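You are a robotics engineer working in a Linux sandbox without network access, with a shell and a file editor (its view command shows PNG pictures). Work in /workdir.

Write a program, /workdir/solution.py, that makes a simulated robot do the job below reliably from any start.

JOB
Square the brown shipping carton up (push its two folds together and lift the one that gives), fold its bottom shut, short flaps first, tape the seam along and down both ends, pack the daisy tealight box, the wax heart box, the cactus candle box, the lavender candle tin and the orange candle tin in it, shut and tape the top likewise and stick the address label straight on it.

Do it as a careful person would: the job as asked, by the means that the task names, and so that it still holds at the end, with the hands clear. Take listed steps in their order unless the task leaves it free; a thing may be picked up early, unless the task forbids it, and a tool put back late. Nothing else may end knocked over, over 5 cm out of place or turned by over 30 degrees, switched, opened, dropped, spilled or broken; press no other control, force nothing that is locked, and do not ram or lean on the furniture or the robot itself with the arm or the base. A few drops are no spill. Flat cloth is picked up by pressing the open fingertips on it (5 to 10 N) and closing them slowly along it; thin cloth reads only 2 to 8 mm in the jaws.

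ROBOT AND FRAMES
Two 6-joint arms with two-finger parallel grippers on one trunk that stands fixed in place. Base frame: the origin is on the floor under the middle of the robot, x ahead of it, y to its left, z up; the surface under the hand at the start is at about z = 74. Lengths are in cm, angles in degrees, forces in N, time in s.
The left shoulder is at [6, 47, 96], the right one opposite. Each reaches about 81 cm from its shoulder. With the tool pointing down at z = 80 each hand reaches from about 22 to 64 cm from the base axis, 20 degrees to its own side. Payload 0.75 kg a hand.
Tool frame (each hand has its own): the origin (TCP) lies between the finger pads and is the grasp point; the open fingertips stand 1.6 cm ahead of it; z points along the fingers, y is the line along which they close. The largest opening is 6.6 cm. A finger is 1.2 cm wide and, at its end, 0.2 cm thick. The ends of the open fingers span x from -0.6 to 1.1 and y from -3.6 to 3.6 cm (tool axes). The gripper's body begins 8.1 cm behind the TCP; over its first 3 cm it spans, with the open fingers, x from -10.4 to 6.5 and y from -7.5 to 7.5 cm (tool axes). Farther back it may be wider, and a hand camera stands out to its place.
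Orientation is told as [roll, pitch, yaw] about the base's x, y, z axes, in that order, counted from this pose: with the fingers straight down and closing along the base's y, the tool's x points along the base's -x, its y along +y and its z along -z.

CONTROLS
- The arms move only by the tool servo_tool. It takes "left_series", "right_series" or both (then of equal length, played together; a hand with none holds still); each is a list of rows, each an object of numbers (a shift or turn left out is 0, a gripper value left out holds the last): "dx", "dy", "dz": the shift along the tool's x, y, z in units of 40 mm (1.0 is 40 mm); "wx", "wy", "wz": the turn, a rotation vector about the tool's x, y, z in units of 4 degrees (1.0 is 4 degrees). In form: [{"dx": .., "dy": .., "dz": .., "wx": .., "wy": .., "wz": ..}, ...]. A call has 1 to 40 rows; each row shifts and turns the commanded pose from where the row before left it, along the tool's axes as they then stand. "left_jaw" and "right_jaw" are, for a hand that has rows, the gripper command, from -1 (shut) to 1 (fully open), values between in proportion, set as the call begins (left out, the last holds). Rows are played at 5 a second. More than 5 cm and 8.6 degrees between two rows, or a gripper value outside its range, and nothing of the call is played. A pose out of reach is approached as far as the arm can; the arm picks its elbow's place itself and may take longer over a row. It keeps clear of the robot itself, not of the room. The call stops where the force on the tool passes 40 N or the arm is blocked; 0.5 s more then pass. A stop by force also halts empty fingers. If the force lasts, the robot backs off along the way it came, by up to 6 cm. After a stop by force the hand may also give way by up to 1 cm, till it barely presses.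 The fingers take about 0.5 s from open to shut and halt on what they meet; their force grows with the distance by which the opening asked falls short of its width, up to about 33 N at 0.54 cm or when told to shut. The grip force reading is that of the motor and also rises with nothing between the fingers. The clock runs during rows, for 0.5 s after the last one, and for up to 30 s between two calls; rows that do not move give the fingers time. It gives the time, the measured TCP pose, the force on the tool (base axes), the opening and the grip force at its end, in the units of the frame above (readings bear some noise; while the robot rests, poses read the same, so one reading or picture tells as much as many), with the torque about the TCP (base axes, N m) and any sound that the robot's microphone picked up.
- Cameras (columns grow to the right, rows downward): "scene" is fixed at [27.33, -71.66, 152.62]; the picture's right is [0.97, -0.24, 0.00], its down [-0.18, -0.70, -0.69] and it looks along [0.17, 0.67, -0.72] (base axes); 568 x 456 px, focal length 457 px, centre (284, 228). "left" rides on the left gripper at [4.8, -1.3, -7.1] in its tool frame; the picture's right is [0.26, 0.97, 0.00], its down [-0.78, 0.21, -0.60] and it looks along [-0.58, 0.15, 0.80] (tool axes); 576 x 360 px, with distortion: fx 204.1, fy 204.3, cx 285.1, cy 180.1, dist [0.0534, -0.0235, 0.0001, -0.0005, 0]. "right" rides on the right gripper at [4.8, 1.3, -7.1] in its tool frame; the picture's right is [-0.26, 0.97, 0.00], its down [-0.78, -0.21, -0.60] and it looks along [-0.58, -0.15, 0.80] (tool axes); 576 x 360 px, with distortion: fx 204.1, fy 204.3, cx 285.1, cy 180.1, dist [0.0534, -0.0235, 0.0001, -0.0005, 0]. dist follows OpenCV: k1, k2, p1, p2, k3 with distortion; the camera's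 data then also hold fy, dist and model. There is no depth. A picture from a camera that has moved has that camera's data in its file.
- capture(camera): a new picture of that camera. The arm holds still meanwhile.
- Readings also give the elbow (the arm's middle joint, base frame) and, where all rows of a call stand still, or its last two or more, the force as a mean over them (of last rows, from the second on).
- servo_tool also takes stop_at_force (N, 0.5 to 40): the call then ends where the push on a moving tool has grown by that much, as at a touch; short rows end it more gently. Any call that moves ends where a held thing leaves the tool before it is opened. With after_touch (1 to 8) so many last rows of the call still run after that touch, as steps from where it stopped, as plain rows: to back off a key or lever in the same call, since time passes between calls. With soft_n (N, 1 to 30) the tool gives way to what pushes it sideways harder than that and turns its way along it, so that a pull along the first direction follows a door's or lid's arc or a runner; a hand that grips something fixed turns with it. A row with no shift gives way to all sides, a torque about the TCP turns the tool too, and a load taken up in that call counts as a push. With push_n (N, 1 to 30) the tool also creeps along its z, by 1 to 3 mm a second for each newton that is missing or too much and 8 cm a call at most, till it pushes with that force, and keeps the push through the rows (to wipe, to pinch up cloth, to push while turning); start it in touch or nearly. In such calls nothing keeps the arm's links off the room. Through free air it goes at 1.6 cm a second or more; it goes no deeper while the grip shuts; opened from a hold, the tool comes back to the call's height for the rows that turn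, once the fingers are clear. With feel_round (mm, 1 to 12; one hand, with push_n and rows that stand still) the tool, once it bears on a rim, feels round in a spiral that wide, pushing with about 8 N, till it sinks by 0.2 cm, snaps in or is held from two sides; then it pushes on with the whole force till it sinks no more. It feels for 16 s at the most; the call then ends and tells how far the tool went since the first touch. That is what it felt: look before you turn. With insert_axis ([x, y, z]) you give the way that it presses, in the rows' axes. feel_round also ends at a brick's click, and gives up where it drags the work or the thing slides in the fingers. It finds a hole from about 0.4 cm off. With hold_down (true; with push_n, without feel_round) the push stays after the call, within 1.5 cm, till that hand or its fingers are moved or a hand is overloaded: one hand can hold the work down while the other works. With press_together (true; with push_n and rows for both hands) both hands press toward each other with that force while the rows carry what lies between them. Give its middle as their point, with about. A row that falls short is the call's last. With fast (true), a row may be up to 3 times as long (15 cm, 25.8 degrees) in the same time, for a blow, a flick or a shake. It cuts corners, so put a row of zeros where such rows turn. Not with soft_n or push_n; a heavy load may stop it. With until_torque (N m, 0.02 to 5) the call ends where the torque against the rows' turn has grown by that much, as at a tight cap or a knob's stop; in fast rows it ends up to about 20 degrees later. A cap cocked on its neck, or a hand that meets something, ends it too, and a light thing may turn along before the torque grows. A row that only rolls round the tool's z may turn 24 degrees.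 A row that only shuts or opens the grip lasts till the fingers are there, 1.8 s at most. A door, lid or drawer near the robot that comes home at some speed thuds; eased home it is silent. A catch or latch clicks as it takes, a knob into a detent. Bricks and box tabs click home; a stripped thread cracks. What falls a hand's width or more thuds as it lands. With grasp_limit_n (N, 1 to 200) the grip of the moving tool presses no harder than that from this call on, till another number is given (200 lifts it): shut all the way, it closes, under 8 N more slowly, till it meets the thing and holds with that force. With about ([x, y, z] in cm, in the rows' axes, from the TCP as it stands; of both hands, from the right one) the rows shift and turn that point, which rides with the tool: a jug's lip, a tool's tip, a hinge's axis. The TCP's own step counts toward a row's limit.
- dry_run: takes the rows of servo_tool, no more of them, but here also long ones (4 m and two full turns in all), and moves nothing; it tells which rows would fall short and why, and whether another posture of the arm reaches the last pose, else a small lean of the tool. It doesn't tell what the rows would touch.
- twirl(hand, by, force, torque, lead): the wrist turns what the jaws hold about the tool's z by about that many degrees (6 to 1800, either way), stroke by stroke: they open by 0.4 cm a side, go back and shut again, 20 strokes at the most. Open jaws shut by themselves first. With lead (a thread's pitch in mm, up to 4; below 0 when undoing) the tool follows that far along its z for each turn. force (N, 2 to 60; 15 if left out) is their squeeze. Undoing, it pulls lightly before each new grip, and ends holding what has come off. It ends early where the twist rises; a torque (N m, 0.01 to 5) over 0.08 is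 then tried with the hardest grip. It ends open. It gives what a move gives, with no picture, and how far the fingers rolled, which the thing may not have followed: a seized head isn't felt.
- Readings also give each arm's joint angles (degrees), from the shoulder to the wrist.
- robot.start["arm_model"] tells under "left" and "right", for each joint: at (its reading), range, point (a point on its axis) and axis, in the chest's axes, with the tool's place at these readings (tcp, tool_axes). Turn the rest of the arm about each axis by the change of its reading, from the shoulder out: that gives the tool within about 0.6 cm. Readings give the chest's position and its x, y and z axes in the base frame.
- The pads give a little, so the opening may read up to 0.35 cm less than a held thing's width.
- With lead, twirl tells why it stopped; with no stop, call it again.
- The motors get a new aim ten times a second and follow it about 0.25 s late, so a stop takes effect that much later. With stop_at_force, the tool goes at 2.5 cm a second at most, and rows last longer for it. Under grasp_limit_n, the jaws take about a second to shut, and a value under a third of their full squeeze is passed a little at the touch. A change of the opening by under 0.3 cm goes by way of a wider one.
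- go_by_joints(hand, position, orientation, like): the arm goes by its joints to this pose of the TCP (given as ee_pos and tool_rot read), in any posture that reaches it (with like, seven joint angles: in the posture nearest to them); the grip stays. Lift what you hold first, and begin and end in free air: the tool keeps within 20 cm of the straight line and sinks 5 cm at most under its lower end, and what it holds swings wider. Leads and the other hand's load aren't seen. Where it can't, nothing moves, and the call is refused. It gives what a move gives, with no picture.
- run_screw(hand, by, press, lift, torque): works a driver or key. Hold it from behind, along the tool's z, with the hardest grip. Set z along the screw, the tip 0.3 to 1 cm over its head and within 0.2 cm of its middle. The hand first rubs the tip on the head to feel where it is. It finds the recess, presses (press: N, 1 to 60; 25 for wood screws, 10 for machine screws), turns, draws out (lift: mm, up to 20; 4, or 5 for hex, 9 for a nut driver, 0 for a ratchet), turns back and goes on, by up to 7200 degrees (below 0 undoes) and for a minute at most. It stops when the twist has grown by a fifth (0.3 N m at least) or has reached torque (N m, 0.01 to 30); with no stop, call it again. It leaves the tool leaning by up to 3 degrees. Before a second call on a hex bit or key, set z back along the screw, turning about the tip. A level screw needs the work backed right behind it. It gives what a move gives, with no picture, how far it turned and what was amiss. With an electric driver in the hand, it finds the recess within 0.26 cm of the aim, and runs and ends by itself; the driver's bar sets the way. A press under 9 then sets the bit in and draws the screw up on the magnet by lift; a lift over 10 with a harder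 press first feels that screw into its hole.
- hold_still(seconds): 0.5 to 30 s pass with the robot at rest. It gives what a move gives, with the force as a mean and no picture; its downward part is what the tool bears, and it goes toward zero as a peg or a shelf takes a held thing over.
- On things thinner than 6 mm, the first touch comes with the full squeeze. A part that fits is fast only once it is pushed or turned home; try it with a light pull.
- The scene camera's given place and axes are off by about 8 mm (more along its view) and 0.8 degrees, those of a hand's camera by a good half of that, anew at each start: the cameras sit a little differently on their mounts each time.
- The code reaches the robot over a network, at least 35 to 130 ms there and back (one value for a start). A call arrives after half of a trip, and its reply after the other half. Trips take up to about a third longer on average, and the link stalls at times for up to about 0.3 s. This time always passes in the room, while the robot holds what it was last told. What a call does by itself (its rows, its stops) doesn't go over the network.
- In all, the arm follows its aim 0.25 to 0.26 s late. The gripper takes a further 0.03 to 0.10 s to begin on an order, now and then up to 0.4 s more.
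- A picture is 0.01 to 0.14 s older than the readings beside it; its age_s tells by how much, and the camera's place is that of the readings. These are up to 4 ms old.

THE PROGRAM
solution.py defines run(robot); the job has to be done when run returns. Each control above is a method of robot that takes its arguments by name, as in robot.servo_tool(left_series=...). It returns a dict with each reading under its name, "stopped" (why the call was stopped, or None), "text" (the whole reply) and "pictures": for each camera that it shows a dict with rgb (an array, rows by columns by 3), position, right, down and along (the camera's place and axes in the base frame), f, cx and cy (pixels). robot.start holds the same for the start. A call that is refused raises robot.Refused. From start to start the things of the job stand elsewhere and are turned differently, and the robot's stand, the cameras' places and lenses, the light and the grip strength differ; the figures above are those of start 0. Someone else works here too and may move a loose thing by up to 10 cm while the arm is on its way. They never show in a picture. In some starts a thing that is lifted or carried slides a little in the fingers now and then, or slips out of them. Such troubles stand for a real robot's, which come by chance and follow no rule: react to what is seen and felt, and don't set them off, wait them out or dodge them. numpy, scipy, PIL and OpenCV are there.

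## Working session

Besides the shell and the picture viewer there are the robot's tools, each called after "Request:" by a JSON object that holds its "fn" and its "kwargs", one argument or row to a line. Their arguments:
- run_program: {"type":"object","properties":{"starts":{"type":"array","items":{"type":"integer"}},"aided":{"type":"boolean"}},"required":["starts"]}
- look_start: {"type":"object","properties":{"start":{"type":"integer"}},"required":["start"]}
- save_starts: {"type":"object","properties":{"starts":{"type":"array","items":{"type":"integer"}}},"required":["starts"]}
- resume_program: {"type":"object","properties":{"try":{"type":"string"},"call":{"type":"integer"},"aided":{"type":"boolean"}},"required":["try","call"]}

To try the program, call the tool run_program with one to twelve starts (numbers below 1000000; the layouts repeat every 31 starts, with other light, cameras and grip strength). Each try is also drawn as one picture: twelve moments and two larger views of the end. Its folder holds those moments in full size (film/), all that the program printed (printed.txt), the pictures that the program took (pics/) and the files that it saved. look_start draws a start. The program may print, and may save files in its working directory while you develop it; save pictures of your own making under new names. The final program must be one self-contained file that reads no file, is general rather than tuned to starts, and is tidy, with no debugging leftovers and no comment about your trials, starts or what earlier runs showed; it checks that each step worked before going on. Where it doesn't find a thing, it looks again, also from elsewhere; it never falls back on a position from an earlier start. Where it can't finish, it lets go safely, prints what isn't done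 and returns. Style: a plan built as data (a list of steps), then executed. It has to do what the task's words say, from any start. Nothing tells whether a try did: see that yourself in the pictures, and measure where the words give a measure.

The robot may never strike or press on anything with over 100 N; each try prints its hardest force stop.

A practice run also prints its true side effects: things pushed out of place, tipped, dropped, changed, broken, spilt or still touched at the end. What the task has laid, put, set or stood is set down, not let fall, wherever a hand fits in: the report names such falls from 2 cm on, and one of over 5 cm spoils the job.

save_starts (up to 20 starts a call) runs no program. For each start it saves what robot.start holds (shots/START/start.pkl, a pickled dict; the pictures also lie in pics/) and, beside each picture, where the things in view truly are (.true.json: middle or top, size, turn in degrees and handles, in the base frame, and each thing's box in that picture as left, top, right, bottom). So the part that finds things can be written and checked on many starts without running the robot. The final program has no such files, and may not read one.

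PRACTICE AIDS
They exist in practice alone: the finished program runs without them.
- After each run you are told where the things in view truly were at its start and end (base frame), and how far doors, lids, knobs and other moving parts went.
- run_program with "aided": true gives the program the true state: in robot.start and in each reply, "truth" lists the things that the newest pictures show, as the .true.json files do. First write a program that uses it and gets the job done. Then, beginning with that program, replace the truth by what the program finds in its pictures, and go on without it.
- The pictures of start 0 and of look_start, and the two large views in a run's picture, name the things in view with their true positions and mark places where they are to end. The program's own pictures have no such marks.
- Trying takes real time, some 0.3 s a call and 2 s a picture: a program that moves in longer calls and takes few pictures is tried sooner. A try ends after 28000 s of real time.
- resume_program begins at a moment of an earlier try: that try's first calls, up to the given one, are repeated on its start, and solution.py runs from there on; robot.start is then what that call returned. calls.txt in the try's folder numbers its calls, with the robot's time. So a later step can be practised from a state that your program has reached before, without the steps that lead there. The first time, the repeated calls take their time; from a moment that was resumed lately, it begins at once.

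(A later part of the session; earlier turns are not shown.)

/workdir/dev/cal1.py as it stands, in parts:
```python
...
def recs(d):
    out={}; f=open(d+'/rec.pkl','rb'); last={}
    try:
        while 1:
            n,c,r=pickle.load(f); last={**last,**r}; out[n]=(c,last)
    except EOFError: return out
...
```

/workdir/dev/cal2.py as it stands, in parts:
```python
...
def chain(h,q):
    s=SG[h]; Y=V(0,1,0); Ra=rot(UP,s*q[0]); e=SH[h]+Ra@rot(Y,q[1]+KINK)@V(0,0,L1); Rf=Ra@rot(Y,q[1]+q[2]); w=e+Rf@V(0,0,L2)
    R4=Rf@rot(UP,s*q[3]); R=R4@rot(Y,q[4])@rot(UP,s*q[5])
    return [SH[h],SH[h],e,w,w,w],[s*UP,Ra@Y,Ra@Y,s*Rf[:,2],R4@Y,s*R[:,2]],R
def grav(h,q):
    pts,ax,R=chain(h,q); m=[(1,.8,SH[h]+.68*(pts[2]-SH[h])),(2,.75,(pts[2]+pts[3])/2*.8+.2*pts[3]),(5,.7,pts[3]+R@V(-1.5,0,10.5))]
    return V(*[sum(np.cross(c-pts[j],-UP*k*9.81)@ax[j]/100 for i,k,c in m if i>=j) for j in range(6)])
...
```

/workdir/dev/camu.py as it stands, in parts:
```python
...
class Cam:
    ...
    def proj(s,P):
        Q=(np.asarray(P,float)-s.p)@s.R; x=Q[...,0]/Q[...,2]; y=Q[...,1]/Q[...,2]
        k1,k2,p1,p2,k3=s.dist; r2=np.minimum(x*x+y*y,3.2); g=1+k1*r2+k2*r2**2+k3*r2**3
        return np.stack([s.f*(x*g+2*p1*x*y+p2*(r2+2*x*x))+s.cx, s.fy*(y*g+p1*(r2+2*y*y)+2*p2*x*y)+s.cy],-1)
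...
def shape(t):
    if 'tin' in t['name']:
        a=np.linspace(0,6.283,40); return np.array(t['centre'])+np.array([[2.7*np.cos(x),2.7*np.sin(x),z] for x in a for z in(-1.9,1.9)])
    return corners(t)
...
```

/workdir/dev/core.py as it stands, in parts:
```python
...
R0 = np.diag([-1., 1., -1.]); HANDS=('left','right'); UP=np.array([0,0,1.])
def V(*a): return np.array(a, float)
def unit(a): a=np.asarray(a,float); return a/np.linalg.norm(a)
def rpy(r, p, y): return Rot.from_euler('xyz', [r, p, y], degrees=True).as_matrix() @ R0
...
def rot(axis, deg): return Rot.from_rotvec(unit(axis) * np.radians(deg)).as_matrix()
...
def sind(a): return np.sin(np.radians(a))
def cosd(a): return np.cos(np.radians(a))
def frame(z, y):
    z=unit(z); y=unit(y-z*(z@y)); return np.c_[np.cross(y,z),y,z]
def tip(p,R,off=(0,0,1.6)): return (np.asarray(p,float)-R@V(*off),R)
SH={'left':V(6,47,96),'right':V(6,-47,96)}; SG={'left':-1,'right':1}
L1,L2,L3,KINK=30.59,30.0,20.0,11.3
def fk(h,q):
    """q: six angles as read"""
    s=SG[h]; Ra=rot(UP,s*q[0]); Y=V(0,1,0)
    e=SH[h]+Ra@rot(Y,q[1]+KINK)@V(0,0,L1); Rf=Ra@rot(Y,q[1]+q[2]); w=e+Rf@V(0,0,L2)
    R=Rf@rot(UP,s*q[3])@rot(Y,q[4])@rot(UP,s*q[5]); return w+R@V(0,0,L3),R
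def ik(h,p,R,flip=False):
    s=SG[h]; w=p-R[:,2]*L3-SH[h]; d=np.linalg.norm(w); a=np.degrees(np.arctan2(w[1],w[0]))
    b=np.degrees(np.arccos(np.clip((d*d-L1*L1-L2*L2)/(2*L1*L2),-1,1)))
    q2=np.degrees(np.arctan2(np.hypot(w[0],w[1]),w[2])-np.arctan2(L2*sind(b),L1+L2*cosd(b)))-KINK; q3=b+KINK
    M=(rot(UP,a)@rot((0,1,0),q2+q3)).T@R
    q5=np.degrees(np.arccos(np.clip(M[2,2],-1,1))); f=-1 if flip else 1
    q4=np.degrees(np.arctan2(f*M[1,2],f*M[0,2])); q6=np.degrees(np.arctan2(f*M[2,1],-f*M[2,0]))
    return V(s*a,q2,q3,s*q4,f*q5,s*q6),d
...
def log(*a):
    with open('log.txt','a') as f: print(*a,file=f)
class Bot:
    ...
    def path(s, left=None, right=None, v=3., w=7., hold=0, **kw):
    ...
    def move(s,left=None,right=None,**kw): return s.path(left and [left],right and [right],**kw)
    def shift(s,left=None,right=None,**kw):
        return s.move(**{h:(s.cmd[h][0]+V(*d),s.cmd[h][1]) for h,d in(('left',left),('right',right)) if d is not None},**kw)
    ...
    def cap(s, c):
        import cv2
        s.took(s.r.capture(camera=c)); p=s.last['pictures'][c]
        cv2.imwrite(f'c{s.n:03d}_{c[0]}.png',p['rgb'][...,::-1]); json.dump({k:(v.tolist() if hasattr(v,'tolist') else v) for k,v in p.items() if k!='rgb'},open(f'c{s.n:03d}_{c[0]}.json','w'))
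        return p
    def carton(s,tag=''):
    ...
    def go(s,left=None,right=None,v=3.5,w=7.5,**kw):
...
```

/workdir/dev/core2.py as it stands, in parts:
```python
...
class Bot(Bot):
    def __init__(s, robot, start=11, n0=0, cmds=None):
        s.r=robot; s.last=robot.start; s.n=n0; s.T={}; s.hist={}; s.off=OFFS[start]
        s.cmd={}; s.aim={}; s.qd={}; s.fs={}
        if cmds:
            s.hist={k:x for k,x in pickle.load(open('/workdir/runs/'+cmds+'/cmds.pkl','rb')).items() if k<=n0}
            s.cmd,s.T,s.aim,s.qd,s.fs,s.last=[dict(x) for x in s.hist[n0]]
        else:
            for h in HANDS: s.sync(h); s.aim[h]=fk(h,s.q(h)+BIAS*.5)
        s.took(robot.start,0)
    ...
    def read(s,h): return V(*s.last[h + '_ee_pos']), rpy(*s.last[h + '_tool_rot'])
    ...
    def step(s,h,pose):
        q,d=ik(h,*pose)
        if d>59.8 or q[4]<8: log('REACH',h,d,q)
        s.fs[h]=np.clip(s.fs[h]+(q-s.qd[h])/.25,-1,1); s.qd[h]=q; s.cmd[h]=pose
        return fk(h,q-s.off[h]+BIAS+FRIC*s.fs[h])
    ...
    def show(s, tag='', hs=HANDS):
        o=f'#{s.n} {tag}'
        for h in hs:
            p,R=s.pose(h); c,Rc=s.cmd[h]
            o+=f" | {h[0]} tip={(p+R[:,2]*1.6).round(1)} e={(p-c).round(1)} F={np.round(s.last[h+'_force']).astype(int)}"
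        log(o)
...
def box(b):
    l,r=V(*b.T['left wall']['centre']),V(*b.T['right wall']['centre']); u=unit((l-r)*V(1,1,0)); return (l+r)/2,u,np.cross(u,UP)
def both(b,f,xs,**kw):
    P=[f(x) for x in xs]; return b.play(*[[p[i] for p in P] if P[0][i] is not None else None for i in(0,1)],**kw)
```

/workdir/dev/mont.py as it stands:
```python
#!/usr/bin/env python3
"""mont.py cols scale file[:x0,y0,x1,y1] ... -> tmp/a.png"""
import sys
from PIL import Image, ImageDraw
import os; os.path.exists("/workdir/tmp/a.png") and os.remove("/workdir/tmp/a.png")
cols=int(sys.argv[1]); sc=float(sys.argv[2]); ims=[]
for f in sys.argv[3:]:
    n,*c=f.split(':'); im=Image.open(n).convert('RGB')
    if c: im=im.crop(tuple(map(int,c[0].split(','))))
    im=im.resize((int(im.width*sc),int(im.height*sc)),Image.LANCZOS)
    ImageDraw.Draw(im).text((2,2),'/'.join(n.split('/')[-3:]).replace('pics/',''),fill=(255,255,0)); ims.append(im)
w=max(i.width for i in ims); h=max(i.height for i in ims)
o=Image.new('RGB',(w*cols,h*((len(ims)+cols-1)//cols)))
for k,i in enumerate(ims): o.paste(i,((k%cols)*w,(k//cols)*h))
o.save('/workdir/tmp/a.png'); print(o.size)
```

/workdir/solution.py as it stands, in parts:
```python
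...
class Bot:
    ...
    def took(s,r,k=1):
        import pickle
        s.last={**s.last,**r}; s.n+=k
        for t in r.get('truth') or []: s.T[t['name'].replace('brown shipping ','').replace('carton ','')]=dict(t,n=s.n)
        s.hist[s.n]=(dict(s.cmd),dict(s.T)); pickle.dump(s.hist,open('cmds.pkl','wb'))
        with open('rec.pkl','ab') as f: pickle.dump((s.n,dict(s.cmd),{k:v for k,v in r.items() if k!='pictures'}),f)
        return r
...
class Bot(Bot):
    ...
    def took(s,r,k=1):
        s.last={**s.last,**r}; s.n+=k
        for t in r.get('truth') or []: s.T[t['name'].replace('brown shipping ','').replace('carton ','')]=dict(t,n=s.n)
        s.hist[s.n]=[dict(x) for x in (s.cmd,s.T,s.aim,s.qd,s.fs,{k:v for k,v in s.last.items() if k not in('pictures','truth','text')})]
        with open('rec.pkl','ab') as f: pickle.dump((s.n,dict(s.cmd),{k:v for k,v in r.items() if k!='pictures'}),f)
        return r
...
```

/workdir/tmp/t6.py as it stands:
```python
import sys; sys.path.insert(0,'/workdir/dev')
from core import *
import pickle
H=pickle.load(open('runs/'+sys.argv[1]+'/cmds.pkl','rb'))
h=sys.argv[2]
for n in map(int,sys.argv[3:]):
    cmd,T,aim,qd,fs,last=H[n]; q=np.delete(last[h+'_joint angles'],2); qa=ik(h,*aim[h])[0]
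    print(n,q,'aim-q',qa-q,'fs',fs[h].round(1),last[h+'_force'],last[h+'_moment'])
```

```bash
cd /workdir && python3 tmp/t6.py 012_start11 left 4 5 7 8 9 10 12 13 14 16 17 18 20 21 22 24 25 26 27 29; python3 - <<'E'
import sys; sys.path.insert(0,'/workdir/dev')
from cal1 import recs
R=recs('/workdir/runs/012_start11'); print(R[26][1]['text'][:900]); print(R[0][1]['arm_model']['left'])
E
```

```text
4 [  45.4   44.8   87.2   39.4   31.1 -162. ] aim-q [ 0.11  0.94 -0.14  1.23 -0.55 -1.  ] fs [ 1.   1.  -0.4  1.  -1.  -1. ] [-9.1, 11.4, 11.3] [0.1, 0.11, -0.13]
5 [  45.3   45.1   87.    40.7   30.9 -163.5] aim-q [ 0.21  1.03 -0.13  0.3  -0.6   0.07] fs [ 1.   1.  -0.7  1.  -1.  -1. ] [-8.6, 13.5, 15.9] [0.17, 0.29, -0.14]
7 [  45.9   47.2   82.2   36.8   33.  -158. ] aim-q [ 1.12  0.98 -0.76  0.16 -0.34  0.52] fs [ 1.  1. -1. -1.  1.  1.] [-12.4, 20.2, 11.8] [-0.08, -0.21, 0.22]
8 [  45.9   47.2   82.6   37.9   32.2 -159.3] aim-q [ 0.88  0.42  0.31  1.28 -0.72 -0.52] fs [ 0.4  0.6  1.   1.  -1.  -1. ] [0.2, 9.5, 15.9] [0.29, 0.31, -0.24]
9 [  45.5   47.    83.7   41.7   31.3 -163. ] aim-q [ 0.79 -0.36  0.33  1.31 -0.9  -0.72] fs [-0.9 -0.2  1.   1.  -1.  -1. ] [0.2, 7.9, 10.2] [0.25, 0.33, -0.19]
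10 [  45.    46.8   85.4   48.5   29.7 -170.2] aim-q [ 0.74 -1.18  0.41  1.5  -0.75 -0.65] fs [-1. -1.  1.  1. -1. -1.] [3.0, 5.2, 5.4] [0.18, 0.3, -0.24]
12 [  44.6   46.7   86.6   53.7   28.9 -175.4] aim-q [ 0.6  -1.23  0.9   3.93 -0.92 -3.24] fs [-1. -1.  1.  1. -1. -1.] [2.6, 6.7, -0.1] [0.19, 0.11, -0.13]
13 [  44.5   46.7   86.4   54.1   28.7 -175.4] aim-q [  0.14  -1.28   2.68  11.54  -1.17 348.55] fs [-1. -1.  1.  1. -1. -1.] [-7.9, 14.6, 0.6] [0.01, -0.11, 0.24]
14 [  44.5   45.9   86.1   51.8   30.5 -171.9] aim-q [  0.13  -3.38   3.71  10.88  -1.33 348.67] fs [-0.7 -1.   1.  -1.   1.   1. ] [3.1, 4.6, -7.6] [-0.68, -0.14, 0.14]
16 [  44.7   41.9   83.    43.2   34.7 -161.8] aim-q [  0.72  -3.71   4.36  10.31  -2.69 -10.59] fs [ 1. -1. -1. -1.  1.  1.] [-2.7, 15.5, -3.8] [-1.17, -0.05, 0.07]
17 [  45.9   39.5   77.5   36.9   39.4 -152.5] aim-q [ 0.58 -3.62  5.49  8.22 -3.6  -9.32] fs [ 1. -1. -1. -1.  1.  1.] [-2.4, 12.9, 0.7] [-0.88, 0.21, 0.09]
18 [  48.8   41.    63.5   29.1   48.  -141. ] aim-q [-0.05 -2.44  7.43  5.53 -4.58 -6.44] fs [ 1.  1. -1. -1.  1.  1.] [-9.8, 19.0, 5.1] [-1.0, -0.11, 0.04]
20 [  46.4   39.    77.7   36.9   39.  -152.8] aim-q [-0.18 -1.65  6.19  8.62 -3.8  -9.52] fs [-1.   0.5  1.   1.  -1.  -1. ] [3.8, 5.5, 6.7] [-0.86, 0.14, -0.26]
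21 [  45.2   40.8   83.2   42.9   34.3 -161.4] aim-q [ -0.04  -0.61   5.06  11.01  -2.89 -11.49] fs [-1.  1.  1.  1. -1. -1.] [0.3, 7.6, 6.7] [-1.09, 0.14, -0.29]
22 [  44.7   44.5   86.2   51.5   30.  -171.1] aim-q [ -0.11   0.02   3.61  11.58  -1.43 347.87] fs [-1.  1.  1.  1. -1.  1.] [2.2, 4.3, 3.1] [-0.53, 0.18, -0.24]
24 [  44.8   47.4   85.2   53.6   29.  -174. ] aim-q [ -0.09   0.01   2.98  11.64  -1.44 347.65] fs [-0.5  1.  -1.  -1.  -0.9  1. ] [-7.3, 12.8, 10.4] [0.01, 0.09, 0.0]
25 [  45.1   47.5   84.3   49.6   29.4 -170.3] aim-q [  0.03  -0.07   3.11  11.61  -1.5  348.09] fs [ 0.6  1.  -1.  -1.  -0.3  1. ] [-7.6, 13.1, 8.4] [-0.05, -0.18, 0.18]
26 [  44.7   43.4   88.8   50.3   30.4 -171.6] aim-q [ -1.33  -2.76   4.61  11.84  -1.31 347.07] fs [-1. -1.  1.  1.  1. -1.] [6.5, -7.5, -6.9] [-0.07, -0.19, 0.2]
27 [  43.3   30.3   90.9   38.4   39.8 -158.7] aim-q [-1.59 -3.85  5.51  8.5  -2.93 -9.32] fs [-1. -1.  1. -1.  1.  1.] [2.1, -3.9, -5.3] [-0.08, -0.15, 0.17]
29 [  43.2   29.8   90.8   38.2   40.  -158.5] aim-q [-1.49 -3.35  5.61  8.7  -3.13 -9.52] fs [-1. -1.  1. -1.  1.  1.] [1.9, -3.3, -4.4] [-0.06, -0.1, 0.07]
clock: 42.3
left_ee_pos: [40.09, 2.38, 77.2]
left_tool_rot: [35.0, -0.9, -176.1]
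left_force: [6.5, -7.5, -6.9]
left_moment: [-0.07, -0.19, 0.2]
left_grip_width: 0.38
left_finger_force: 0.1
left_joint angles: [44.7, 43.4, 0.0, 88.8, 50.3, 30.4, -171.6]
left_elbow: [23.77, 29.47, 113.71]
right_ee_pos: [42.91, -33.21, 89.99]
right_tool_rot: [1.9, 2.5, 100.7]
right_force: [7.6, 3.6, -0.2]
right_moment: [-0.16, 0.15, 0.03]
right_grip_width: 5.28
right_finger_force: 0.1
right_joint angles: [21.6, 14.8, 0.0, 102.0, -2.4, 65.5, -78.1]
right_elbow: [18.66, -42.36, 123.39]
left joints allow a turn about the tool's z of: [0.0, -340.0]
right joints allow a turn about the tool's z of: [250.0, -90.0]
chest position: [-0.01, -0.01, 96.0]
chest axes: [[1.0, 0.0, 0.0], [0.0, 1.0, 0.0], [0.0, 0.0, 1.0]]
{'at': [40.64, 7.69, 0.0, 84.72, 0.06, 88.17, 40.51], 'range': [[-175.0, 175.0], [-104.0, 70.0], [0.0, 0.0], [2.0, 178.0], [-175.0, 175.0], [-105.0, 126.0], [-175.0, 175.0]], 'point': [[6.0, 47.0, -4.8], [6.0, 47.0, 0.0], [6.0, 47.0, 0.0], [13.52, 40.54, 28.93], [28.69, 27.53, 28.09], [36.27, 21.02, 27.67], [36.18, 21.08, 17.2]], 'axis': [[0.0, 0.0, -1.0], [0.6513, 0.7588, 0.0], [0.0, 0.0, 0.0], [0.6513, 0.7588, 0.0], [-0.7582, 0.6507, 0.042], [0.6513, 0.7589, -0.001], [0.0083, -0.0058, 0.9999]], 'slides': [False, False, False, False, False, False, False], 'tcp': [36.11, 21.14, 7.7], 'tool_axes': [[-1.0, 0.0015, 0.0075], [0.0015, 1.0, 0.0058], [-0.0075, 0.0058, -1.0]]}
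```

```bash
cd /workdir && cat > tmp/t7.py <<'E'
import sys; sys.path.insert(0,'/workdir/dev')
from cal2 import *
D=[]
def add(k,h,aim,r):
    q=np.delete(r[h+'_joint angles'],2); pts,ax,R=chain(h,q); p=V(*r[h+'_ee_pos']); F=V(*r[h+'_force']); M=V(*r[h+'_moment'])
    tau=V(*[ax[j]@(M+np.cross(p-pts[j],F)/100) for j in range(6)])
    if np.abs(ik(h,*aim)[0]-q).max()<4 and q[4]>20: D.append((k,h,aim,q,tau,grav(h,q)))
k=0
for d in ('runs/011_start11','runs/011_start25'):
  R=recs('/workdir/'+d)
  for h in HANDS:
    prev=None
    for n in sorted(R):
        c,r=R[n]
        if prev is None or np.linalg.norm(c[h][0]-prev)>1: add(k,h,c[h],r)
        prev=c[h][0]
    k+=1
H=pickle.load(open('runs/015_start11/cmds.pkl','rb'))
for h,m in(('left',11),('right',53)):
    for n in range(m): add(k,h,H[n][2][h],H[n][5])
    k+=1
def res(x):
    out=[]
    for k,h,aim,q,tau,g in D:
        E=x[12+6*k:18+6*k]; Q=Rot.from_rotvec(np.radians(E[3:])).as_matrix(); p0=V(35,0,100)
        out.append(ik(h,p0+Q@(aim[0]-p0)+E[:3],Q@aim[1])[0]-q-x[:6]*tau-x[6:12]*g)
    return np.array(out)
o=least_squares(lambda x:np.r_[res(x).ravel(),x[6:12]*.01],np.zeros(12+6*k),loss='soft_l1',f_scale=.1); r=res(o.x)
np.set_printoptions(precision=3); print(len(D),o.x[:6],o.x[6:12],'\n',o.x[12:].reshape(-1,6)); K=np.array([d[0] for d in D])
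for i in range(k): print(r[K==i].std(0))
print(np.array([d[4] for d in D]).std(0))
E
python3 tmp/t7.py
```

```text
212 [-0.159 -0.258 -0.19  -0.383  0.074 -3.241] [-0.    -0.094 -0.054 -0.26  -0.277  0.532] 
 [[ 0.076 -0.006  0.577 -0.375 -0.503  0.037]
 [-0.076  0.007  0.996  0.959 -0.639  0.057]
 [ 0.068 -0.003  0.856 -0.65  -0.811  0.083]
 [-0.059  0.051  0.678  0.657 -0.452  0.07 ]
 [ 0.183  0.024  0.551 -0.084 -0.305 -0.015]
 [ 0.288 -0.223  0.676  0.611 -0.373 -0.344]]
[0.28  1.195 0.403 0.354 0.309 0.344]
[0.311 1.079 0.313 0.301 0.342 0.343]
[0.285 1.086 0.405 0.428 0.371 0.393]
[0.325 1.059 0.335 0.334 0.403 0.354]
[0.218 0.745 0.252 0.436 0.365 0.556]
[0.485 0.601 0.257 0.33  0.369 0.277]
[1.941 2.158 2.594 0.482 1.904 0.062]
```

```bash
cd /workdir
cat > tmp/t8.py <<'E'
import sys; sys.path.insert(0,'/workdir/dev')
from cal1 import *
OFF={'left':V(1.31,-.33,.32,-2.83,-2.03,2.71),'right':V(-1.26,-.2,-.26,4.55,.62,-2.56)}; mt=V(-.19,.29,.31,.41,-.43,0)
d='/workdir/runs/012_start25'; R=recs(d)
g=np.mgrid[-13:10:.2,-9:9:.2,-24:3:.2]; P=g.reshape(3,-1).T.astype(np.float32); ims=[]
for lo,hi in((0,1),(6,7)):
    miss=np.zeros(len(P))
    for f in sorted(glob.glob(d+'/c*_l.png')):
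        r=R[int(f[-9:-6])][1]
        if not lo-.5<r['right_grip_width']<hi: continue
        cam=Cam(json.load(open(f[:-3]+'json'))); p0,R0_=V(*r['left_ee_pos']),rpy(*r['left_tool_rot']); p,Rr=fk('left',np.delete(r['left_joint angles'],2)+OFF['left'])
        cam.p=p+Rr@(R0_.T@(cam.p-p0)+mt[:3]); cam.R=Rr@Rot.from_rotvec(np.radians(mt[3:])).as_matrix()@R0_.T@cam.R
        p,Rr=fk('right',np.delete(r['right_joint angles'],2)+OFF['right'])
        im=cv2.imread(f).astype(int); dark=im.max(2)<100
        uv=cam.proj(P@Rr.T+p).astype(int); miss+=~dark[uv[:,1].clip(0,359),uv[:,0].clip(0,575)]
    occ=(miss<1).reshape(g.shape[1:])
    for a in(occ.sum(1).T,occ.sum(0).T):
        a=cv2.resize((255-np.minimum(a*6+(a>0)*60,255)).astype(np.uint8),None,fx=4,fy=4,interpolation=cv2.INTER_NEAREST); a=cv2.cvtColor(a,cv2.COLOR_GRAY2BGR); x0=-13 if a.shape[1]>400 else -9
        for x in range(-12,10,2): cv2.line(a,((x-x0)*20,0),((x-x0)*20,999),(0,0,255) if x==0 else (255,200,150)); cv2.putText(a,str(x),((x-x0)*20,535),0,.4,(0,0,200))
        for z in range(-24,3,2): cv2.line(a,(0,(z+24)*20),(999,(z+24)*20),(0,0,255) if z==0 else (255,200,150)); cv2.putText(a,str(z),(0,(z+24)*20),0,.4,(0,0,200))
        ims.append(a)
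cv2.imwrite('/workdir/tmp/a.png',np.hstack(ims))
E
python3 tmp/t8.py
```

```text
(no output)
```

View /workdir/tmp/a.png

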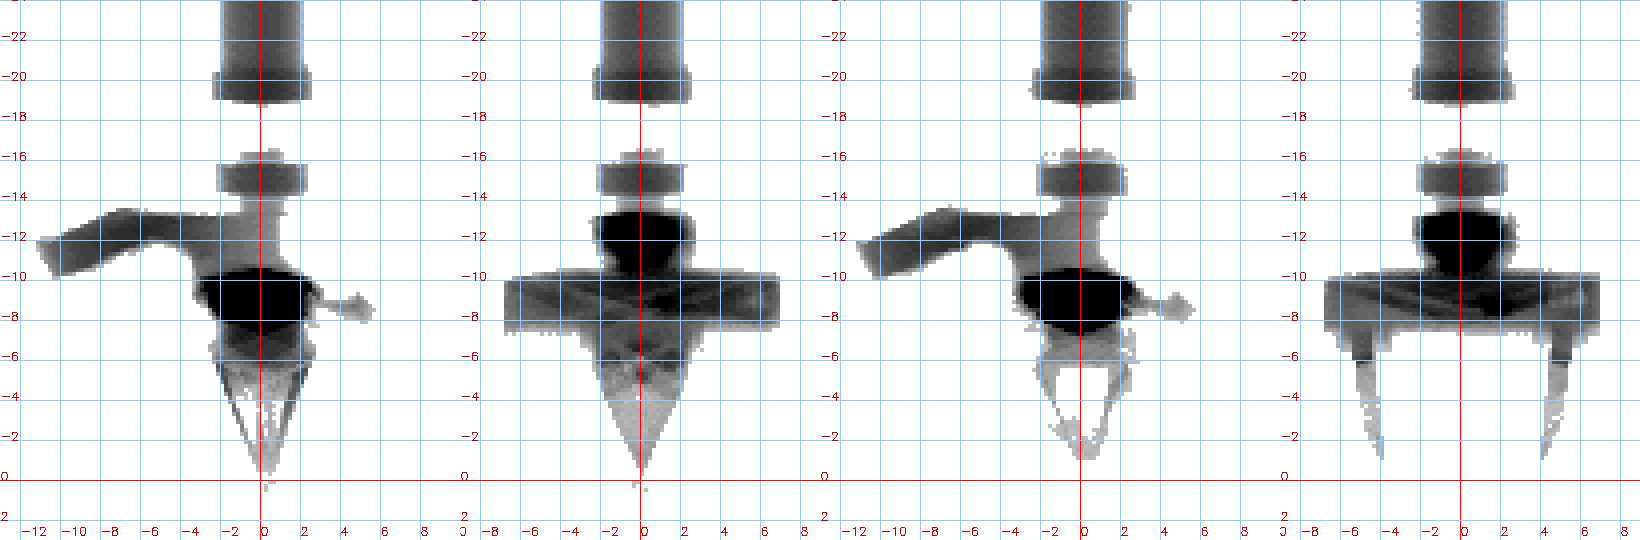

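```bash
cd /workdir
python3 - <<'E'
s=open('/workdir/dev/core2.py').read()
s=s.replace("s.aim[h]=fk(h,s.q(h)+BIAS*.5)","q=s.q(h); s.aim[h]=fk(h,q-(q[1]+q[2]+q[4]-180)*V(0,.78,.22,0,0,0))[0],R0")
s=s.replace("if d>59.8 or q[4]<8: log('REACH',h,d,q)","if d>59.8 or q[4]<8 or q[4]>122 or max(abs(q[3]),abs(q[5]))>170: raise RuntimeError(f'REACH {h} {d} {q}')")
open('/workdir/dev/core2.py','w').write(s)
E
cat > dev/steps.py <<'E'
def square(b,amax=95):
    t=b.T['carton']; u=-V(cosd(t['yaw']),sind(t['yaw']),0); v=np.cross(u,UP); c=V(*t['centre'][:2],74)
    A=c+12*u; B=c-12*u; C=c-29*u
    RL=lambda a: frame(-UP*cosd(a)-u*sind(a)+.25*v, -u)
    RR=frame(-UP,-v)
    L=lambda p,a=35:tip(p,RL(a)); Rr=lambda p:tip(p,RR,(-.6,0,1.6))
    b.go(left=L(A+1.5*u+10*UP),right=Rr(C-.7*u+10*UP),left_jaw=-.9,right_jaw=.6)
    b.move(L(A+1.5*u+.2*UP),Rr(C-.7*u+.1*UP),v=1.5); b.show(); b.cap('scene')
    def at(a,sq=.7):
        f=max(0,a-88)
        pa=B+24*(u*cosd(f)+UP*sind(f))+UP*.2; pc=B+17*(-u*cosd(a-f)+UP*sind(a-f))+UP*(-.5); d=unit(pc-pa)
        return L(pa+d*sq*V(1,1,min(1,f/10)),35+8*min(1,a/85)),Rr(pc-d*sq)
    b.move(*at(2),v=.5); both(b,at,np.linspace(2,amax,30)); b.show(); b.carton()
    both(b,at,np.linspace(amax,88,8)); b.show(); b.carton()
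    b.shift(u*1,-u*1+UP*2,v=.5); b.carton(); b.shift(u*2+UP*9,-u*3+UP*3); b.cap('scene'); b.carton()
def stand(b):
    t=b.T['carton']; u=-V(cosd(t['yaw']),sind(t['yaw']),0); v=np.cross(u,UP); c=V(*t['centre'][:2],74.2)
    A=c+12*u; B=c-12*u; a0=b.T['left wall']['now']
    RL=frame(-UP*cosd(52)-u*sind(52)+v*.5, -u); RR=frame(u,UP)
    def at(a,gap):
        w=-u*cosd(a)+UP*sind(a)
        return tip(A+w*11.3+u*(.2+gap),RL),tip(B+w*15.7-UP*3.4-u*(.2+gap),RR)
    l,r=at(a0,2)
    b.go(left=[(l[0]+UP*3+u*3,l[1])],right=[(b.cmd['right'][0]-u*6+UP*3,b.cmd['right'][1]),(r[0]+UP*8-u*3,r[1])],right_jaw=1); b.move(l,r,v=2); b.show()
    b.move(*at(a0,-.4),v=.6); b.show(); b.carton()
    both(b,lambda f:at(a0+(90-a0)*f,-.4-.3*f),np.linspace(0,1,10)[1:]); b.show(); b.carton()
    l,r=at(90,-.7); lt=l[0]+1.6*RL[:,2]; m=c+8.5*UP
    def turned(th,dz):
        Q=rot(u,th); return tip(m+dz*UP+Q@(lt-m),RL),(m+dz*UP+Q@(r[0]-m),Q@r[1])
    b.move(*turned(0,9),v=1.5); both(b,lambda a:turned(a,9),np.linspace(0,90,16)[1:]); b.cap('scene'); b.carton()
    b.move(*turned(90,5),v=1); b.show(); b.carton()
    b.shift(u*4,-u*4,v=.6); b.cap('scene'); b.carton()
E
cat > dev/e7.py <<'E'
def main(b):
    square(b); stand(b)
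    c,u,v=box(b)
    RL=frame(-UP-.6*u,-v); RR=frame(-UP+.6*u,v)
    def short(a,r=5,gap=.2):
        d=lambda s:c+UP*4.7+s*u*12.15+r*(UP*cosd(a)-s*u*sind(a))+gap*(s*u*cosd(a)+UP*sind(a))
        return tip(d(1),RL,(.8,0,1.6)),tip(d(-1),RR,(.8,0,1.6))
    l,r=short(0,7,4); log(ik('left',*l),ik('right',*r))
    b.shift(UP*6+u*3,UP*8-u*3); b.go(l,r,left_jaw=1,right_jaw=1); b.move(*short(0,7,1.),v=1); b.show(); b.cap('scene'); b.carton()
    b.move(*short(0,7,.2),v=.3); b.show(); b.carton()
    for a in range(0,90,15):
        both(b,lambda x:short(x,7-x/90),np.linspace(a,a+15,5)[1:]); b.carton(a+15)
    b.show(); b.cap('scene')
    for a in (60,30,0): both(b,lambda x:short(x,6.5,.5),np.linspace(a+30,a,5)[1:]); b.carton('rel')
    b.cap('scene')
E
dev/mk steps.py e7.py
```

```text
(no output)
```

Request:
{"fn": "run_program", "kwargs": {
  "starts": [11],
  "aided": true
}}

```text
start 11: the program crashed; ended at 6 s after 1 calls; force stops 0; side effects: none; picture: runs/016_start11/film.png
truly, at the start (base frame, cm): brown shipping carton middle [41.7, -11.5, 74.2], turned -84.0 degrees; daisy tealight box middle [42.2, 21.9, 75.2], turned -75.0 degrees; brown shipping carton inside top [37.3, -11.9, 82.8], turned -84.0 degrees; wax heart box middle [33.7, 25.1, 75.3], turned -82.0 degrees; cactus candle box middle [31.8, 11.5, 76.0], turned -38.0 degrees; lavender candle tin middle [46.2, 9.4, 75.9], turned -85.0 degrees; orange candle tin middle [59.5, 24.9, 75.9], turned 122.0 degrees; address label middle [57.1, 12.1, 81.5], turned -80.0 degrees; brown shipping carton left bottom flap middle [32.4, -8.9, 74.9], turned to 0.0 degrees (shut 90.0, open 0.0); brown shipping carton front bottom flap middle [32.4, -12.4, 74.2], turned to 0.0 degrees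 (shut 90.0, open 0.0); brown shipping carton left wall middle [41.4, -8.0, 74.9], turned to 2.0 degrees (shut 90.0, open 0.0); brown shipping carton back bottom flap middle [34.0, -29.3, 75.2], turned to 0.0 degrees (shut 90.0, open 0.0); brown shipping carton left top flap middle [50.3, -7.1, 74.9], turned to 0.0 degrees (shut 90.0, open 0.0); label feeder middle [59.7, 12.6, 77.7], turned -80.0 degrees; brown shipping carton front top flap middle [51.1, -10.6, 74.2], turned to 0.0 degrees (shut 90.0, open 0.0); brown shipping carton back wall middle [43.4, -28.4, 75.2], turned to 178.0 degrees (shut 90.0, open 0.0)
truly, at the end (base frame, cm): brown shipping carton middle [41.7, -11.5, 74.2], turned -84.0 degrees; daisy tealight box middle [42.2, 21.9, 75.2], turned -75.0 degrees; brown shipping carton inside top [37.3, -11.9, 82.8], turned -84.0 degrees; wax heart box middle [33.7, 25.1, 75.3], turned -82.0 degrees; cactus candle box middle [31.8, 11.5, 76.0], turned -38.0 degrees; lavender candle tin middle [46.2, 9.4, 75.9], turned -85.0 degrees; orange candle tin middle [59.5, 24.9, 75.9], turned 122.0 degrees; address label middle [57.1, 12.1, 81.5], turned -80.0 degrees; red tape gun middle [47.4, -53.3, 76.9], turned 18.0 degrees; brown shipping carton left wall middle [41.4, -8.0, 74.9], turned to 2.0 degrees (shut 90.0, open 0.0); brown shipping carton right wall middle [43.7, -31.9, 74.5], turned to 2.0 degrees (shut 90.0, open 0.0); brown shipping carton left bottom flap middle [32.4, -8.9, 74.9], turned to 0.0 degrees (shut 90.0, open 0.0); brown shipping carton right bottom flap middle [34.8, -32.8, 74.5], turned to -0.0 degrees (shut 90.0, open 0.0); brown shipping carton back wall middle [43.4, -28.4, 75.2], turned to 178.0 degrees (shut 90.0, open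 0.0); brown shipping carton right top flap middle [52.7, -31.0, 74.5], turned to -0.0 degrees (shut 90.0, open 0.0); brown shipping carton left top flap middle [50.3, -7.1, 74.9], turned to 0.0 degrees (shut 90.0, open 0.0)
truly, parts that move: brown shipping carton left bottom flap turns from 90 (shut) to 0 (open) degrees: 0 at the start, 0 to 0 on the way, 0 at the end; brown shipping carton front bottom flap turns from 90 (shut) to 0 (open) degrees: 0 at the start, 0 to 0 on the way, 0 at the end; brown shipping carton left wall turns from 90 (shut) to 0 (open) degrees: 2 at the start, 2 to 2 on the way, 2 at the end; brown shipping carton back bottom flap turns from 90 (shut) to 0 (open) degrees: 0 at the start, 0 to 0 on the way, 0 at the end; brown shipping carton left top flap turns from 90 (shut) to 0 (open) degrees: 0 at the start, 0 to 0 on the way, 0 at the end; brown shipping carton front top flap turns from 90 (shut) to 0 (open) degrees: 0 at the start, 0 to 0 on the way, 0 at the end; brown shipping carton back wall turns from 90 (shut) to 0 (open) degrees: 178 at the start, 178 to 178 on the way, 178 at the end; brown shipping carton back top flap turns from 90 (shut) to 0 (open) degrees: 0 at the start, 0 to 0 on the way, 0 at the end
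Traceback (most recent call last):
  File "solution.py", line 207, in run
    try: main(b)
         ~~~~^^^
  File "solution.py", line 255, in main
    square(b); stand(b)
    ~~~~~~^^^
  File "solution.py", line 229, in square
    b.move(L(A+1.5*u+.2*UP),Rr(C-.7*u+.1*UP),v=1.5); b.show(); b.cap('scene')
    ~~~~~~^^^^^^^^^^^^^^^^^^^^^^^^^^^^^^^^^^^^^^^^^
  File "solution.py", line 90, in move
    def move(s,left=None,right=None,**kw): return s.path(left and [left],right and [right],**kw)
                                                  ~~~~~~^^^^^^^^^^^^^^^^^^^^^^^^^^^^^^^^^^^^^^^^
  File "solution.py", line 89, in path
    return s.play(**P,**kw)
           ~~~~~~^^^^^^^^^^
  File "solution.py", line 179, in play
    A={h:[s.aim[h]]+[s.step(h,x) for x in P] for h,P in(('left',left),('right',right)) if P}
                     ~~~~~~^^^^^
  File "solution.py", line 175, in step
    if d>59.8 or q[4]<8 or q[4]>122 or max(abs(q[3]),abs(q[5]))>170: raise RuntimeError(f'REACH {h} {d} {q}')
                                                                     ^^^^^^^^^^^^^^^^^^^^^^^^^^^^^^^^^^^^^^^^
RuntimeError: REACH left 43.71489096193551 [  50.43   37.82   98.95   44.13    8.72 -170.53]
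```

```bash
cd /workdir && dev/lg; dev/mont.py 3 .9 $(ls $(dev/last)/c0*.png | tail -3)
```

```text
cat: /workdir/runs/016_start11//log.txt: No such file or directory
ls: cannot access '/workdir/runs/016_start11//c0*.png': No such file or directory
Traceback (most recent call last):
  File "/workdir/dev/mont.py", line 12, in <module>
    w=max(i.width for i in ims); h=max(i.height for i in ims)
ValueError: max() iterable argument is empty
```

View /workdir/tmp/a.png

```text
The path /workdir/tmp/a.png does not exist. Please provide a valid path.
```

```bash
cd /workdir && cat > dev/mock.py <<'E'
import sys,os,pickle,runpy,numpy as np
os.makedirs('/workdir/tmp/mock',exist_ok=True); os.chdir('/workdir/tmp/mock'); os.system('rm -f *')
S=runpy.run_path('/workdir/solution.py')
class M:
    start=pickle.load(open('/workdir/runs/012_start11/rec.pkl','rb'))[2]
    def servo_tool(s,**k): return dict(text='',stopped=None)
    hold_still=servo_tool
m=M(); B=S['Bot']; B.cap=lambda s,c:s.took({}); B.show=B.carton=B.roller=lambda *a:0
if 'RESUME' in S: m.start={}
b=B(m,**S.get('RESUME',{}))
try: S['main'](b); print('mock ok',b.n)
except RuntimeError as e:
    import traceback; print(e,[(f.name,f.line[:70]) for f in traceback.extract_tb(e.__traceback__)[1:3]])
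os.system('cat log.txt 2>/dev/null')
E
echo 'python3 mock.py' >> dev/mk
sed -i 's/RL=lambda a: frame(-UP\*cosd(a)-u\*sind(a)+.25\*v, -u)/RL=lambda a: frame(-UP*cosd(a)-u*sind(a), -u)@rot(UP,45)/; s/RL=frame(-UP\*cosd(52)-u\*sind(52)+v\*.5, -u)/RL=frame(-UP*cosd(52)-u*sind(52), -u)@rot(UP,90)/' dev/steps.py; dev/mk steps.py e7.py
```

```text
Traceback (most recent call last):
  File "/workdir/dev/mock.py", line 11, in <module>
    try: S['main'](b); print('mock ok',b.n)
         ~~~~~~~~~^^^
  File "/workdir/solution.py", line 256, in main
    c,u,v=box(b)
          ~~~^^^
  File "/workdir/solution.py", line 219, in box
    l,r=V(*b.T['left wall']['centre']),V(*b.T['right wall']['centre']); u=unit((l-r)*V(1,1,0)); return (l+r)/2,u,np.cross(u,UP)
                                          ~~~^^^^^^^^^^^^^^
KeyError: 'right wall'
```

```bash
cd /workdir && cat >> dev/core2.py <<'E'
def ikv(h,p,R):
    s=SG[h]; w=p-R[:,:,2]*L3-SH[h]; d=np.linalg.norm(w,axis=1); a=np.arctan2(w[:,1],w[:,0])
    b=np.arccos(np.clip((d*d-L1*L1-L2*L2)/(2*L1*L2),-1,1))
    e=np.arctan2(np.hypot(w[:,0],w[:,1]),w[:,2])-np.arctan2(L2*np.sin(b),L1+L2*np.cos(b))
    F=Rot.from_euler('ZY',np.c_[a,e+b]).as_matrix(); M=F.transpose(0,2,1)@R
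    q=np.degrees(np.c_[s*a,e,b,s*np.arctan2(M[:,1,2],M[:,0,2]),np.arccos(M[:,2,2].clip(-1,1)),s*np.arctan2(M[:,2,1],-M[:,2,0])])+V(0,-KINK,KINK,0,0,0)
    return q,d,F[:,:,2]
def spheres(h,w):
    S=[(.2,s*(w/2+.5),-1.5,1.) for s in(-1,1)]+[(.1,s*(w/2+.9),-3.5,1.5) for s in(-1,1)]+[(x,s*(w/2+1.3),-6,1.5) for s in(-1,1) for x in(-1.2,1.2)]
    S+=[(x,y,-9.3,1.7) for x in(-2,2) for y in(-6,-3,0,3,6)]+[(-5,0,-12.3,2.4),(4.9,1.3*SG[h],-8.4,1.8),(0,0,-13,3.2),(0,0,-17,3.4),(0,0,-20,3.6)]
    return np.array(S+[(x,y,z,1.8) for y in(-1.2,1.2) for x,z in((-8,-12.2),(-10.2,-11.3))])
def sdf(P,bx):
    d=np.abs((P-bx[0])@bx[1])-bx[2]; return np.sqrt((np.maximum(d,0)**2).sum(-1))+np.minimum(d.max(-1),0)
ATT=np.array([rot(UP,az)@rot((0,1,0),l)@rot(UP,r-az)@R0 for l in range(0,91,6) for az in np.linspace(0,360,max(1,int(40*sind(l))),endpoint=False) for r in range(0,360,15)])
def margin(h,p,R,obs,w):
    q,d,f=ikv(h,p,R); S=spheres(h,w); P=p[:,None]+S[:,:3]@R.transpose(0,2,1); slack=np.clip(1.5+S[:,2]*.2,0,2)
    P=np.concatenate([P,(p-R[:,:,2]*L3)[:,None]-f[:,None]*V(6,12,18)[:,None]],1); r=np.r_[S[:,3]-slack,3,3,3]
    m=np.min([(59.5-d)*.7,(q[:,4]-12)/8,(np.where(abs(q[:,5])>125,100,120)-q[:,4])/5,(140-abs(q[:,3]))/8,(165-abs(q[:,5]))/8,(68-q[:,1])/3,(P[...,2]-74-r).min(1)],0)
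    for bx in obs: m=np.minimum(m,(sdf(P,bx)-r).min(1))
    return m,q
def choose(h,stages,w=0,cost=None,cands=ATT,off=(0,0,1.6),cap=1.5):
    R=cands; M=np.full(len(R),cap); q0=None
    for p,obs in stages:
        m,q=margin(h,p-R@V(*off),R,obs,w)
        if q0 is None: q0=q
        M=np.minimum(M,m)-10*(abs(q-q0).max(1)>150); k=M>=M.max()-4; R,M,q0=R[k],M[k],q0[k]
    i=np.argmax(M-(cost(R,q0) if cost else 0)); log('choose',h,M[i].round(1),q0[i].round(),'z',R[i][:,2],'x',R[i][:,0]); return R[i]
def clutter(b):
    return [(V(*t['centre']),rot(UP,t['yaw']),V(*t['size'])/2) for k,t in b.T.items() if k.endswith(('box','tin','feeder','label'))]
def angle_to(R,Q): return np.degrees(np.arccos((((R*Q).sum((1,2))-1)/2).clip(-1,1)))
E
python3 - <<'E'
s=open('/workdir/dev/steps.py').read()
s=s.replace("RL=lambda a: frame(-UP*cosd(a)-u*sind(a), -u)@rot(UP,45)","F=np.c_[u,v,UP]; R1=choose('left',[(A+.2*UP,clutter(b)+[(c+8.5*UP-u,F,V(12,13.6,8.5))]),(A+1.5*u,clutter(b)),(A+10*UP,[])],cost=lambda R,q:abs(q[:,5])/300); RL=lambda a:R1")
s=s.replace("RL=frame(-UP*cosd(52)-u*sind(52), -u)@rot(UP,90)","F=np.c_[u,v,UP]; RL=choose('left',[(A+11*UP,clutter(b)+[(c+15*UP,F,V(12,16,20))]),(A+20*UP,[]),(A+16*UP+3*v,[]),(A+10*UP-4*u,[]),(A+11*UP+6*u,[])],cost=lambda R,q:angle_to(R,b.cmd['left'][1])/200+R[:,:,2]@u)")
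open('/workdir/dev/steps.py','w').write(s)
E
time dev/mk steps.py e7.py 2>&1 | tail -1; cat tmp/mock/log.txt
```

```text
KeyError: 'right wall'
choose left 1.3 [ 45.  47.  87.  54.  28. 106.] z [ 0.04 -0.59 -0.81] x [ 0.25 -0.78  0.58]
  TEXT 1 ['']
  TEXT 2 ['']
  TEXT 4 ['']
  TEXT 5 ['']
  TEXT 6 ['']
  TEXT 7 ['']
  TEXT 8 ['']
choose left 1.5 [ 39.  39. 103. 115.  50.  46.] z [ 0.08 -0.95 -0.31] x [ 0.2  -0.29  0.94]
  TEXT 10 ['']
  TEXT 11 ['']
  TEXT 12 ['']
  TEXT 13 ['']
  TEXT 14 ['']
  TEXT 15 ['']
  TEXT 17 ['']
  TEXT 18 ['']
real	0m1.619s
user	0m1.684s
sys	0m0.120s
```

Request:
{"fn": "run_program", "kwargs": {
  "starts": [11],
  "aided": true
}}

```text
start 11: the program crashed; ended at 40 s after 19 calls; force stops 3, the hardest at 61 N; side effects: none; picture: runs/017_start11/film.png
truly, at the start (base frame, cm): brown shipping carton middle [41.7, -11.5, 74.2], turned -84.0 degrees; daisy tealight box middle [42.2, 21.9, 75.2], turned -75.0 degrees; brown shipping carton inside top [37.3, -11.9, 82.8], turned -84.0 degrees; wax heart box middle [33.7, 25.1, 75.3], turned -82.0 degrees; cactus candle box middle [31.8, 11.5, 76.0], turned -38.0 degrees; lavender candle tin middle [46.2, 9.4, 75.9], turned -85.0 degrees; orange candle tin middle [59.5, 24.9, 75.9], turned 122.0 degrees; address label middle [57.1, 12.1, 81.5], turned -80.0 degrees; brown shipping carton left bottom flap middle [32.4, -8.9, 74.9], turned to 0.0 degrees (shut 90.0, open 0.0); brown shipping carton front bottom flap middle [32.4, -12.4, 74.2], turned to 0.0 degrees (shut 90.0, open 0.0); brown shipping carton left wall middle [41.4, -8.0, 74.9], turned to 2.0 degrees (shut 90.0, open 0.0); brown shipping carton back bottom flap middle [34.0, -29.3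, 75.2], turned to 0.0 degrees (shut 90.0, open 0.0); brown shipping carton left top flap middle [50.3, -7.1, 74.9], turned to 0.0 degrees (shut 90.0, open 0.0); label feeder middle [59.7, 12.6, 77.7], turned -80.0 degrees; brown shipping carton front top flap middle [51.1, -10.6, 74.2], turned to 0.0 degrees (shut 90.0, open 0.0); brown shipping carton back wall middle [43.4, -28.4, 75.2], turned to 178.0 degrees (shut 90.0, open 0.0)
truly, at the end (base frame, cm): brown shipping carton middle [41.6, -9.4, 74.2], turned -86.0 degrees; daisy tealight box middle [42.2, 21.9, 75.2], turned -75.0 degrees; brown shipping carton inside top [37.2, -9.7, 82.8], turned -86.0 degrees; wax heart box middle [33.7, 25.1, 75.3], turned -82.0 degrees; cactus candle box middle [31.3, 10.2, 76.0], turned -36.0 degrees; lavender candle tin middle [46.2, 9.4, 75.9], turned -85.0 degrees; orange candle tin middle [59.5, 24.9, 75.9], turned 122.0 degrees; address label middle [57.1, 12.1, 81.5], turned -80.0 degrees; brown shipping carton back wall middle [42.9, -26.3, 75.8], turned to 175.7 degrees (shut 90.0, open 0.0); brown shipping carton back top flap middle [52.3, -25.6, 75.8], turned to 0.0 degrees (shut 90.0, open 0.0); brown shipping carton back bottom flap middle [33.5, -27.0, 75.8], turned to 0.0 degrees (shut 90.0, open 0.0); brown shipping carton right bottom flap middle [34.2, -30.5, 74.8], turned to -0.0 degrees (shut 90.0, open 0.0); brown shipping carton left wall middle [41.3, -5.9, 75.2], turned to 4.3 degrees (shut 90.0, open 0.0); brown shipping carton left top flap middle [50.3, -5.2, 75.2], turned to 0.0 degrees (shut 90.0, open 0.0); label feeder middle [59.7, 12.6, 77.7], turned -80.0 degrees; brown shipping carton left bottom flap middle [32.4, -6.6, 75.2], turned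 to 0.0 degrees (shut 90.0, open 0.0)
truly, parts that move: brown shipping carton left bottom flap turns from 90 (shut) to 0 (open) degrees: 0 at the start, 0 to 0 on the way, 0 at the end; brown shipping carton front bottom flap turns from 90 (shut) to 0 (open) degrees: 0 at the start, 0 to 0.1 on the way, 0.1 at the end; brown shipping carton left wall turns from 90 (shut) to 0 (open) degrees: 2 at the start, 2 to 94.1 on the way, 4.3 at the end; brown shipping carton back bottom flap turns from 90 (shut) to 0 (open) degrees: 0 at the start, 0 to 0 on the way, 0 at the end; brown shipping carton left top flap turns from 90 (shut) to 0 (open) degrees: 0 at the start, 0 to 0 on the way, 0 at the end; brown shipping carton front top flap turns from 90 (shut) to 0 (open) degrees: 0 at the start, 0 to 0 on the way, 0 at the end; brown shipping carton back wall turns from 90 (shut) to 0 (open) degrees: 178 at the start, 85.9 to 178 on the way, 175.7 at the end; brown shipping carton back top flap turns from 90 (shut) to 0 (open) degrees: 0 at the start, 0 to 0 on the way, 0 at the end
Traceback (most recent call last):
  File "solution.py", line 207, in run
    try: main(b)
         ~~~~^^^
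  File "solution.py", line 286, in main
    c,u,v=box(b)
          ~~~^^^
  File "solution.py", line 219, in box
    l,r=V(*b.T['left wall']['centre']),V(*b.T['right wall']['centre']); u=unit((l-r)*V(1,1,0)); return (l+r)/2,u,np.cross(u,UP)
                                          ~~~^^^^^^^^^^^^^^
KeyError: 'right wall'
```

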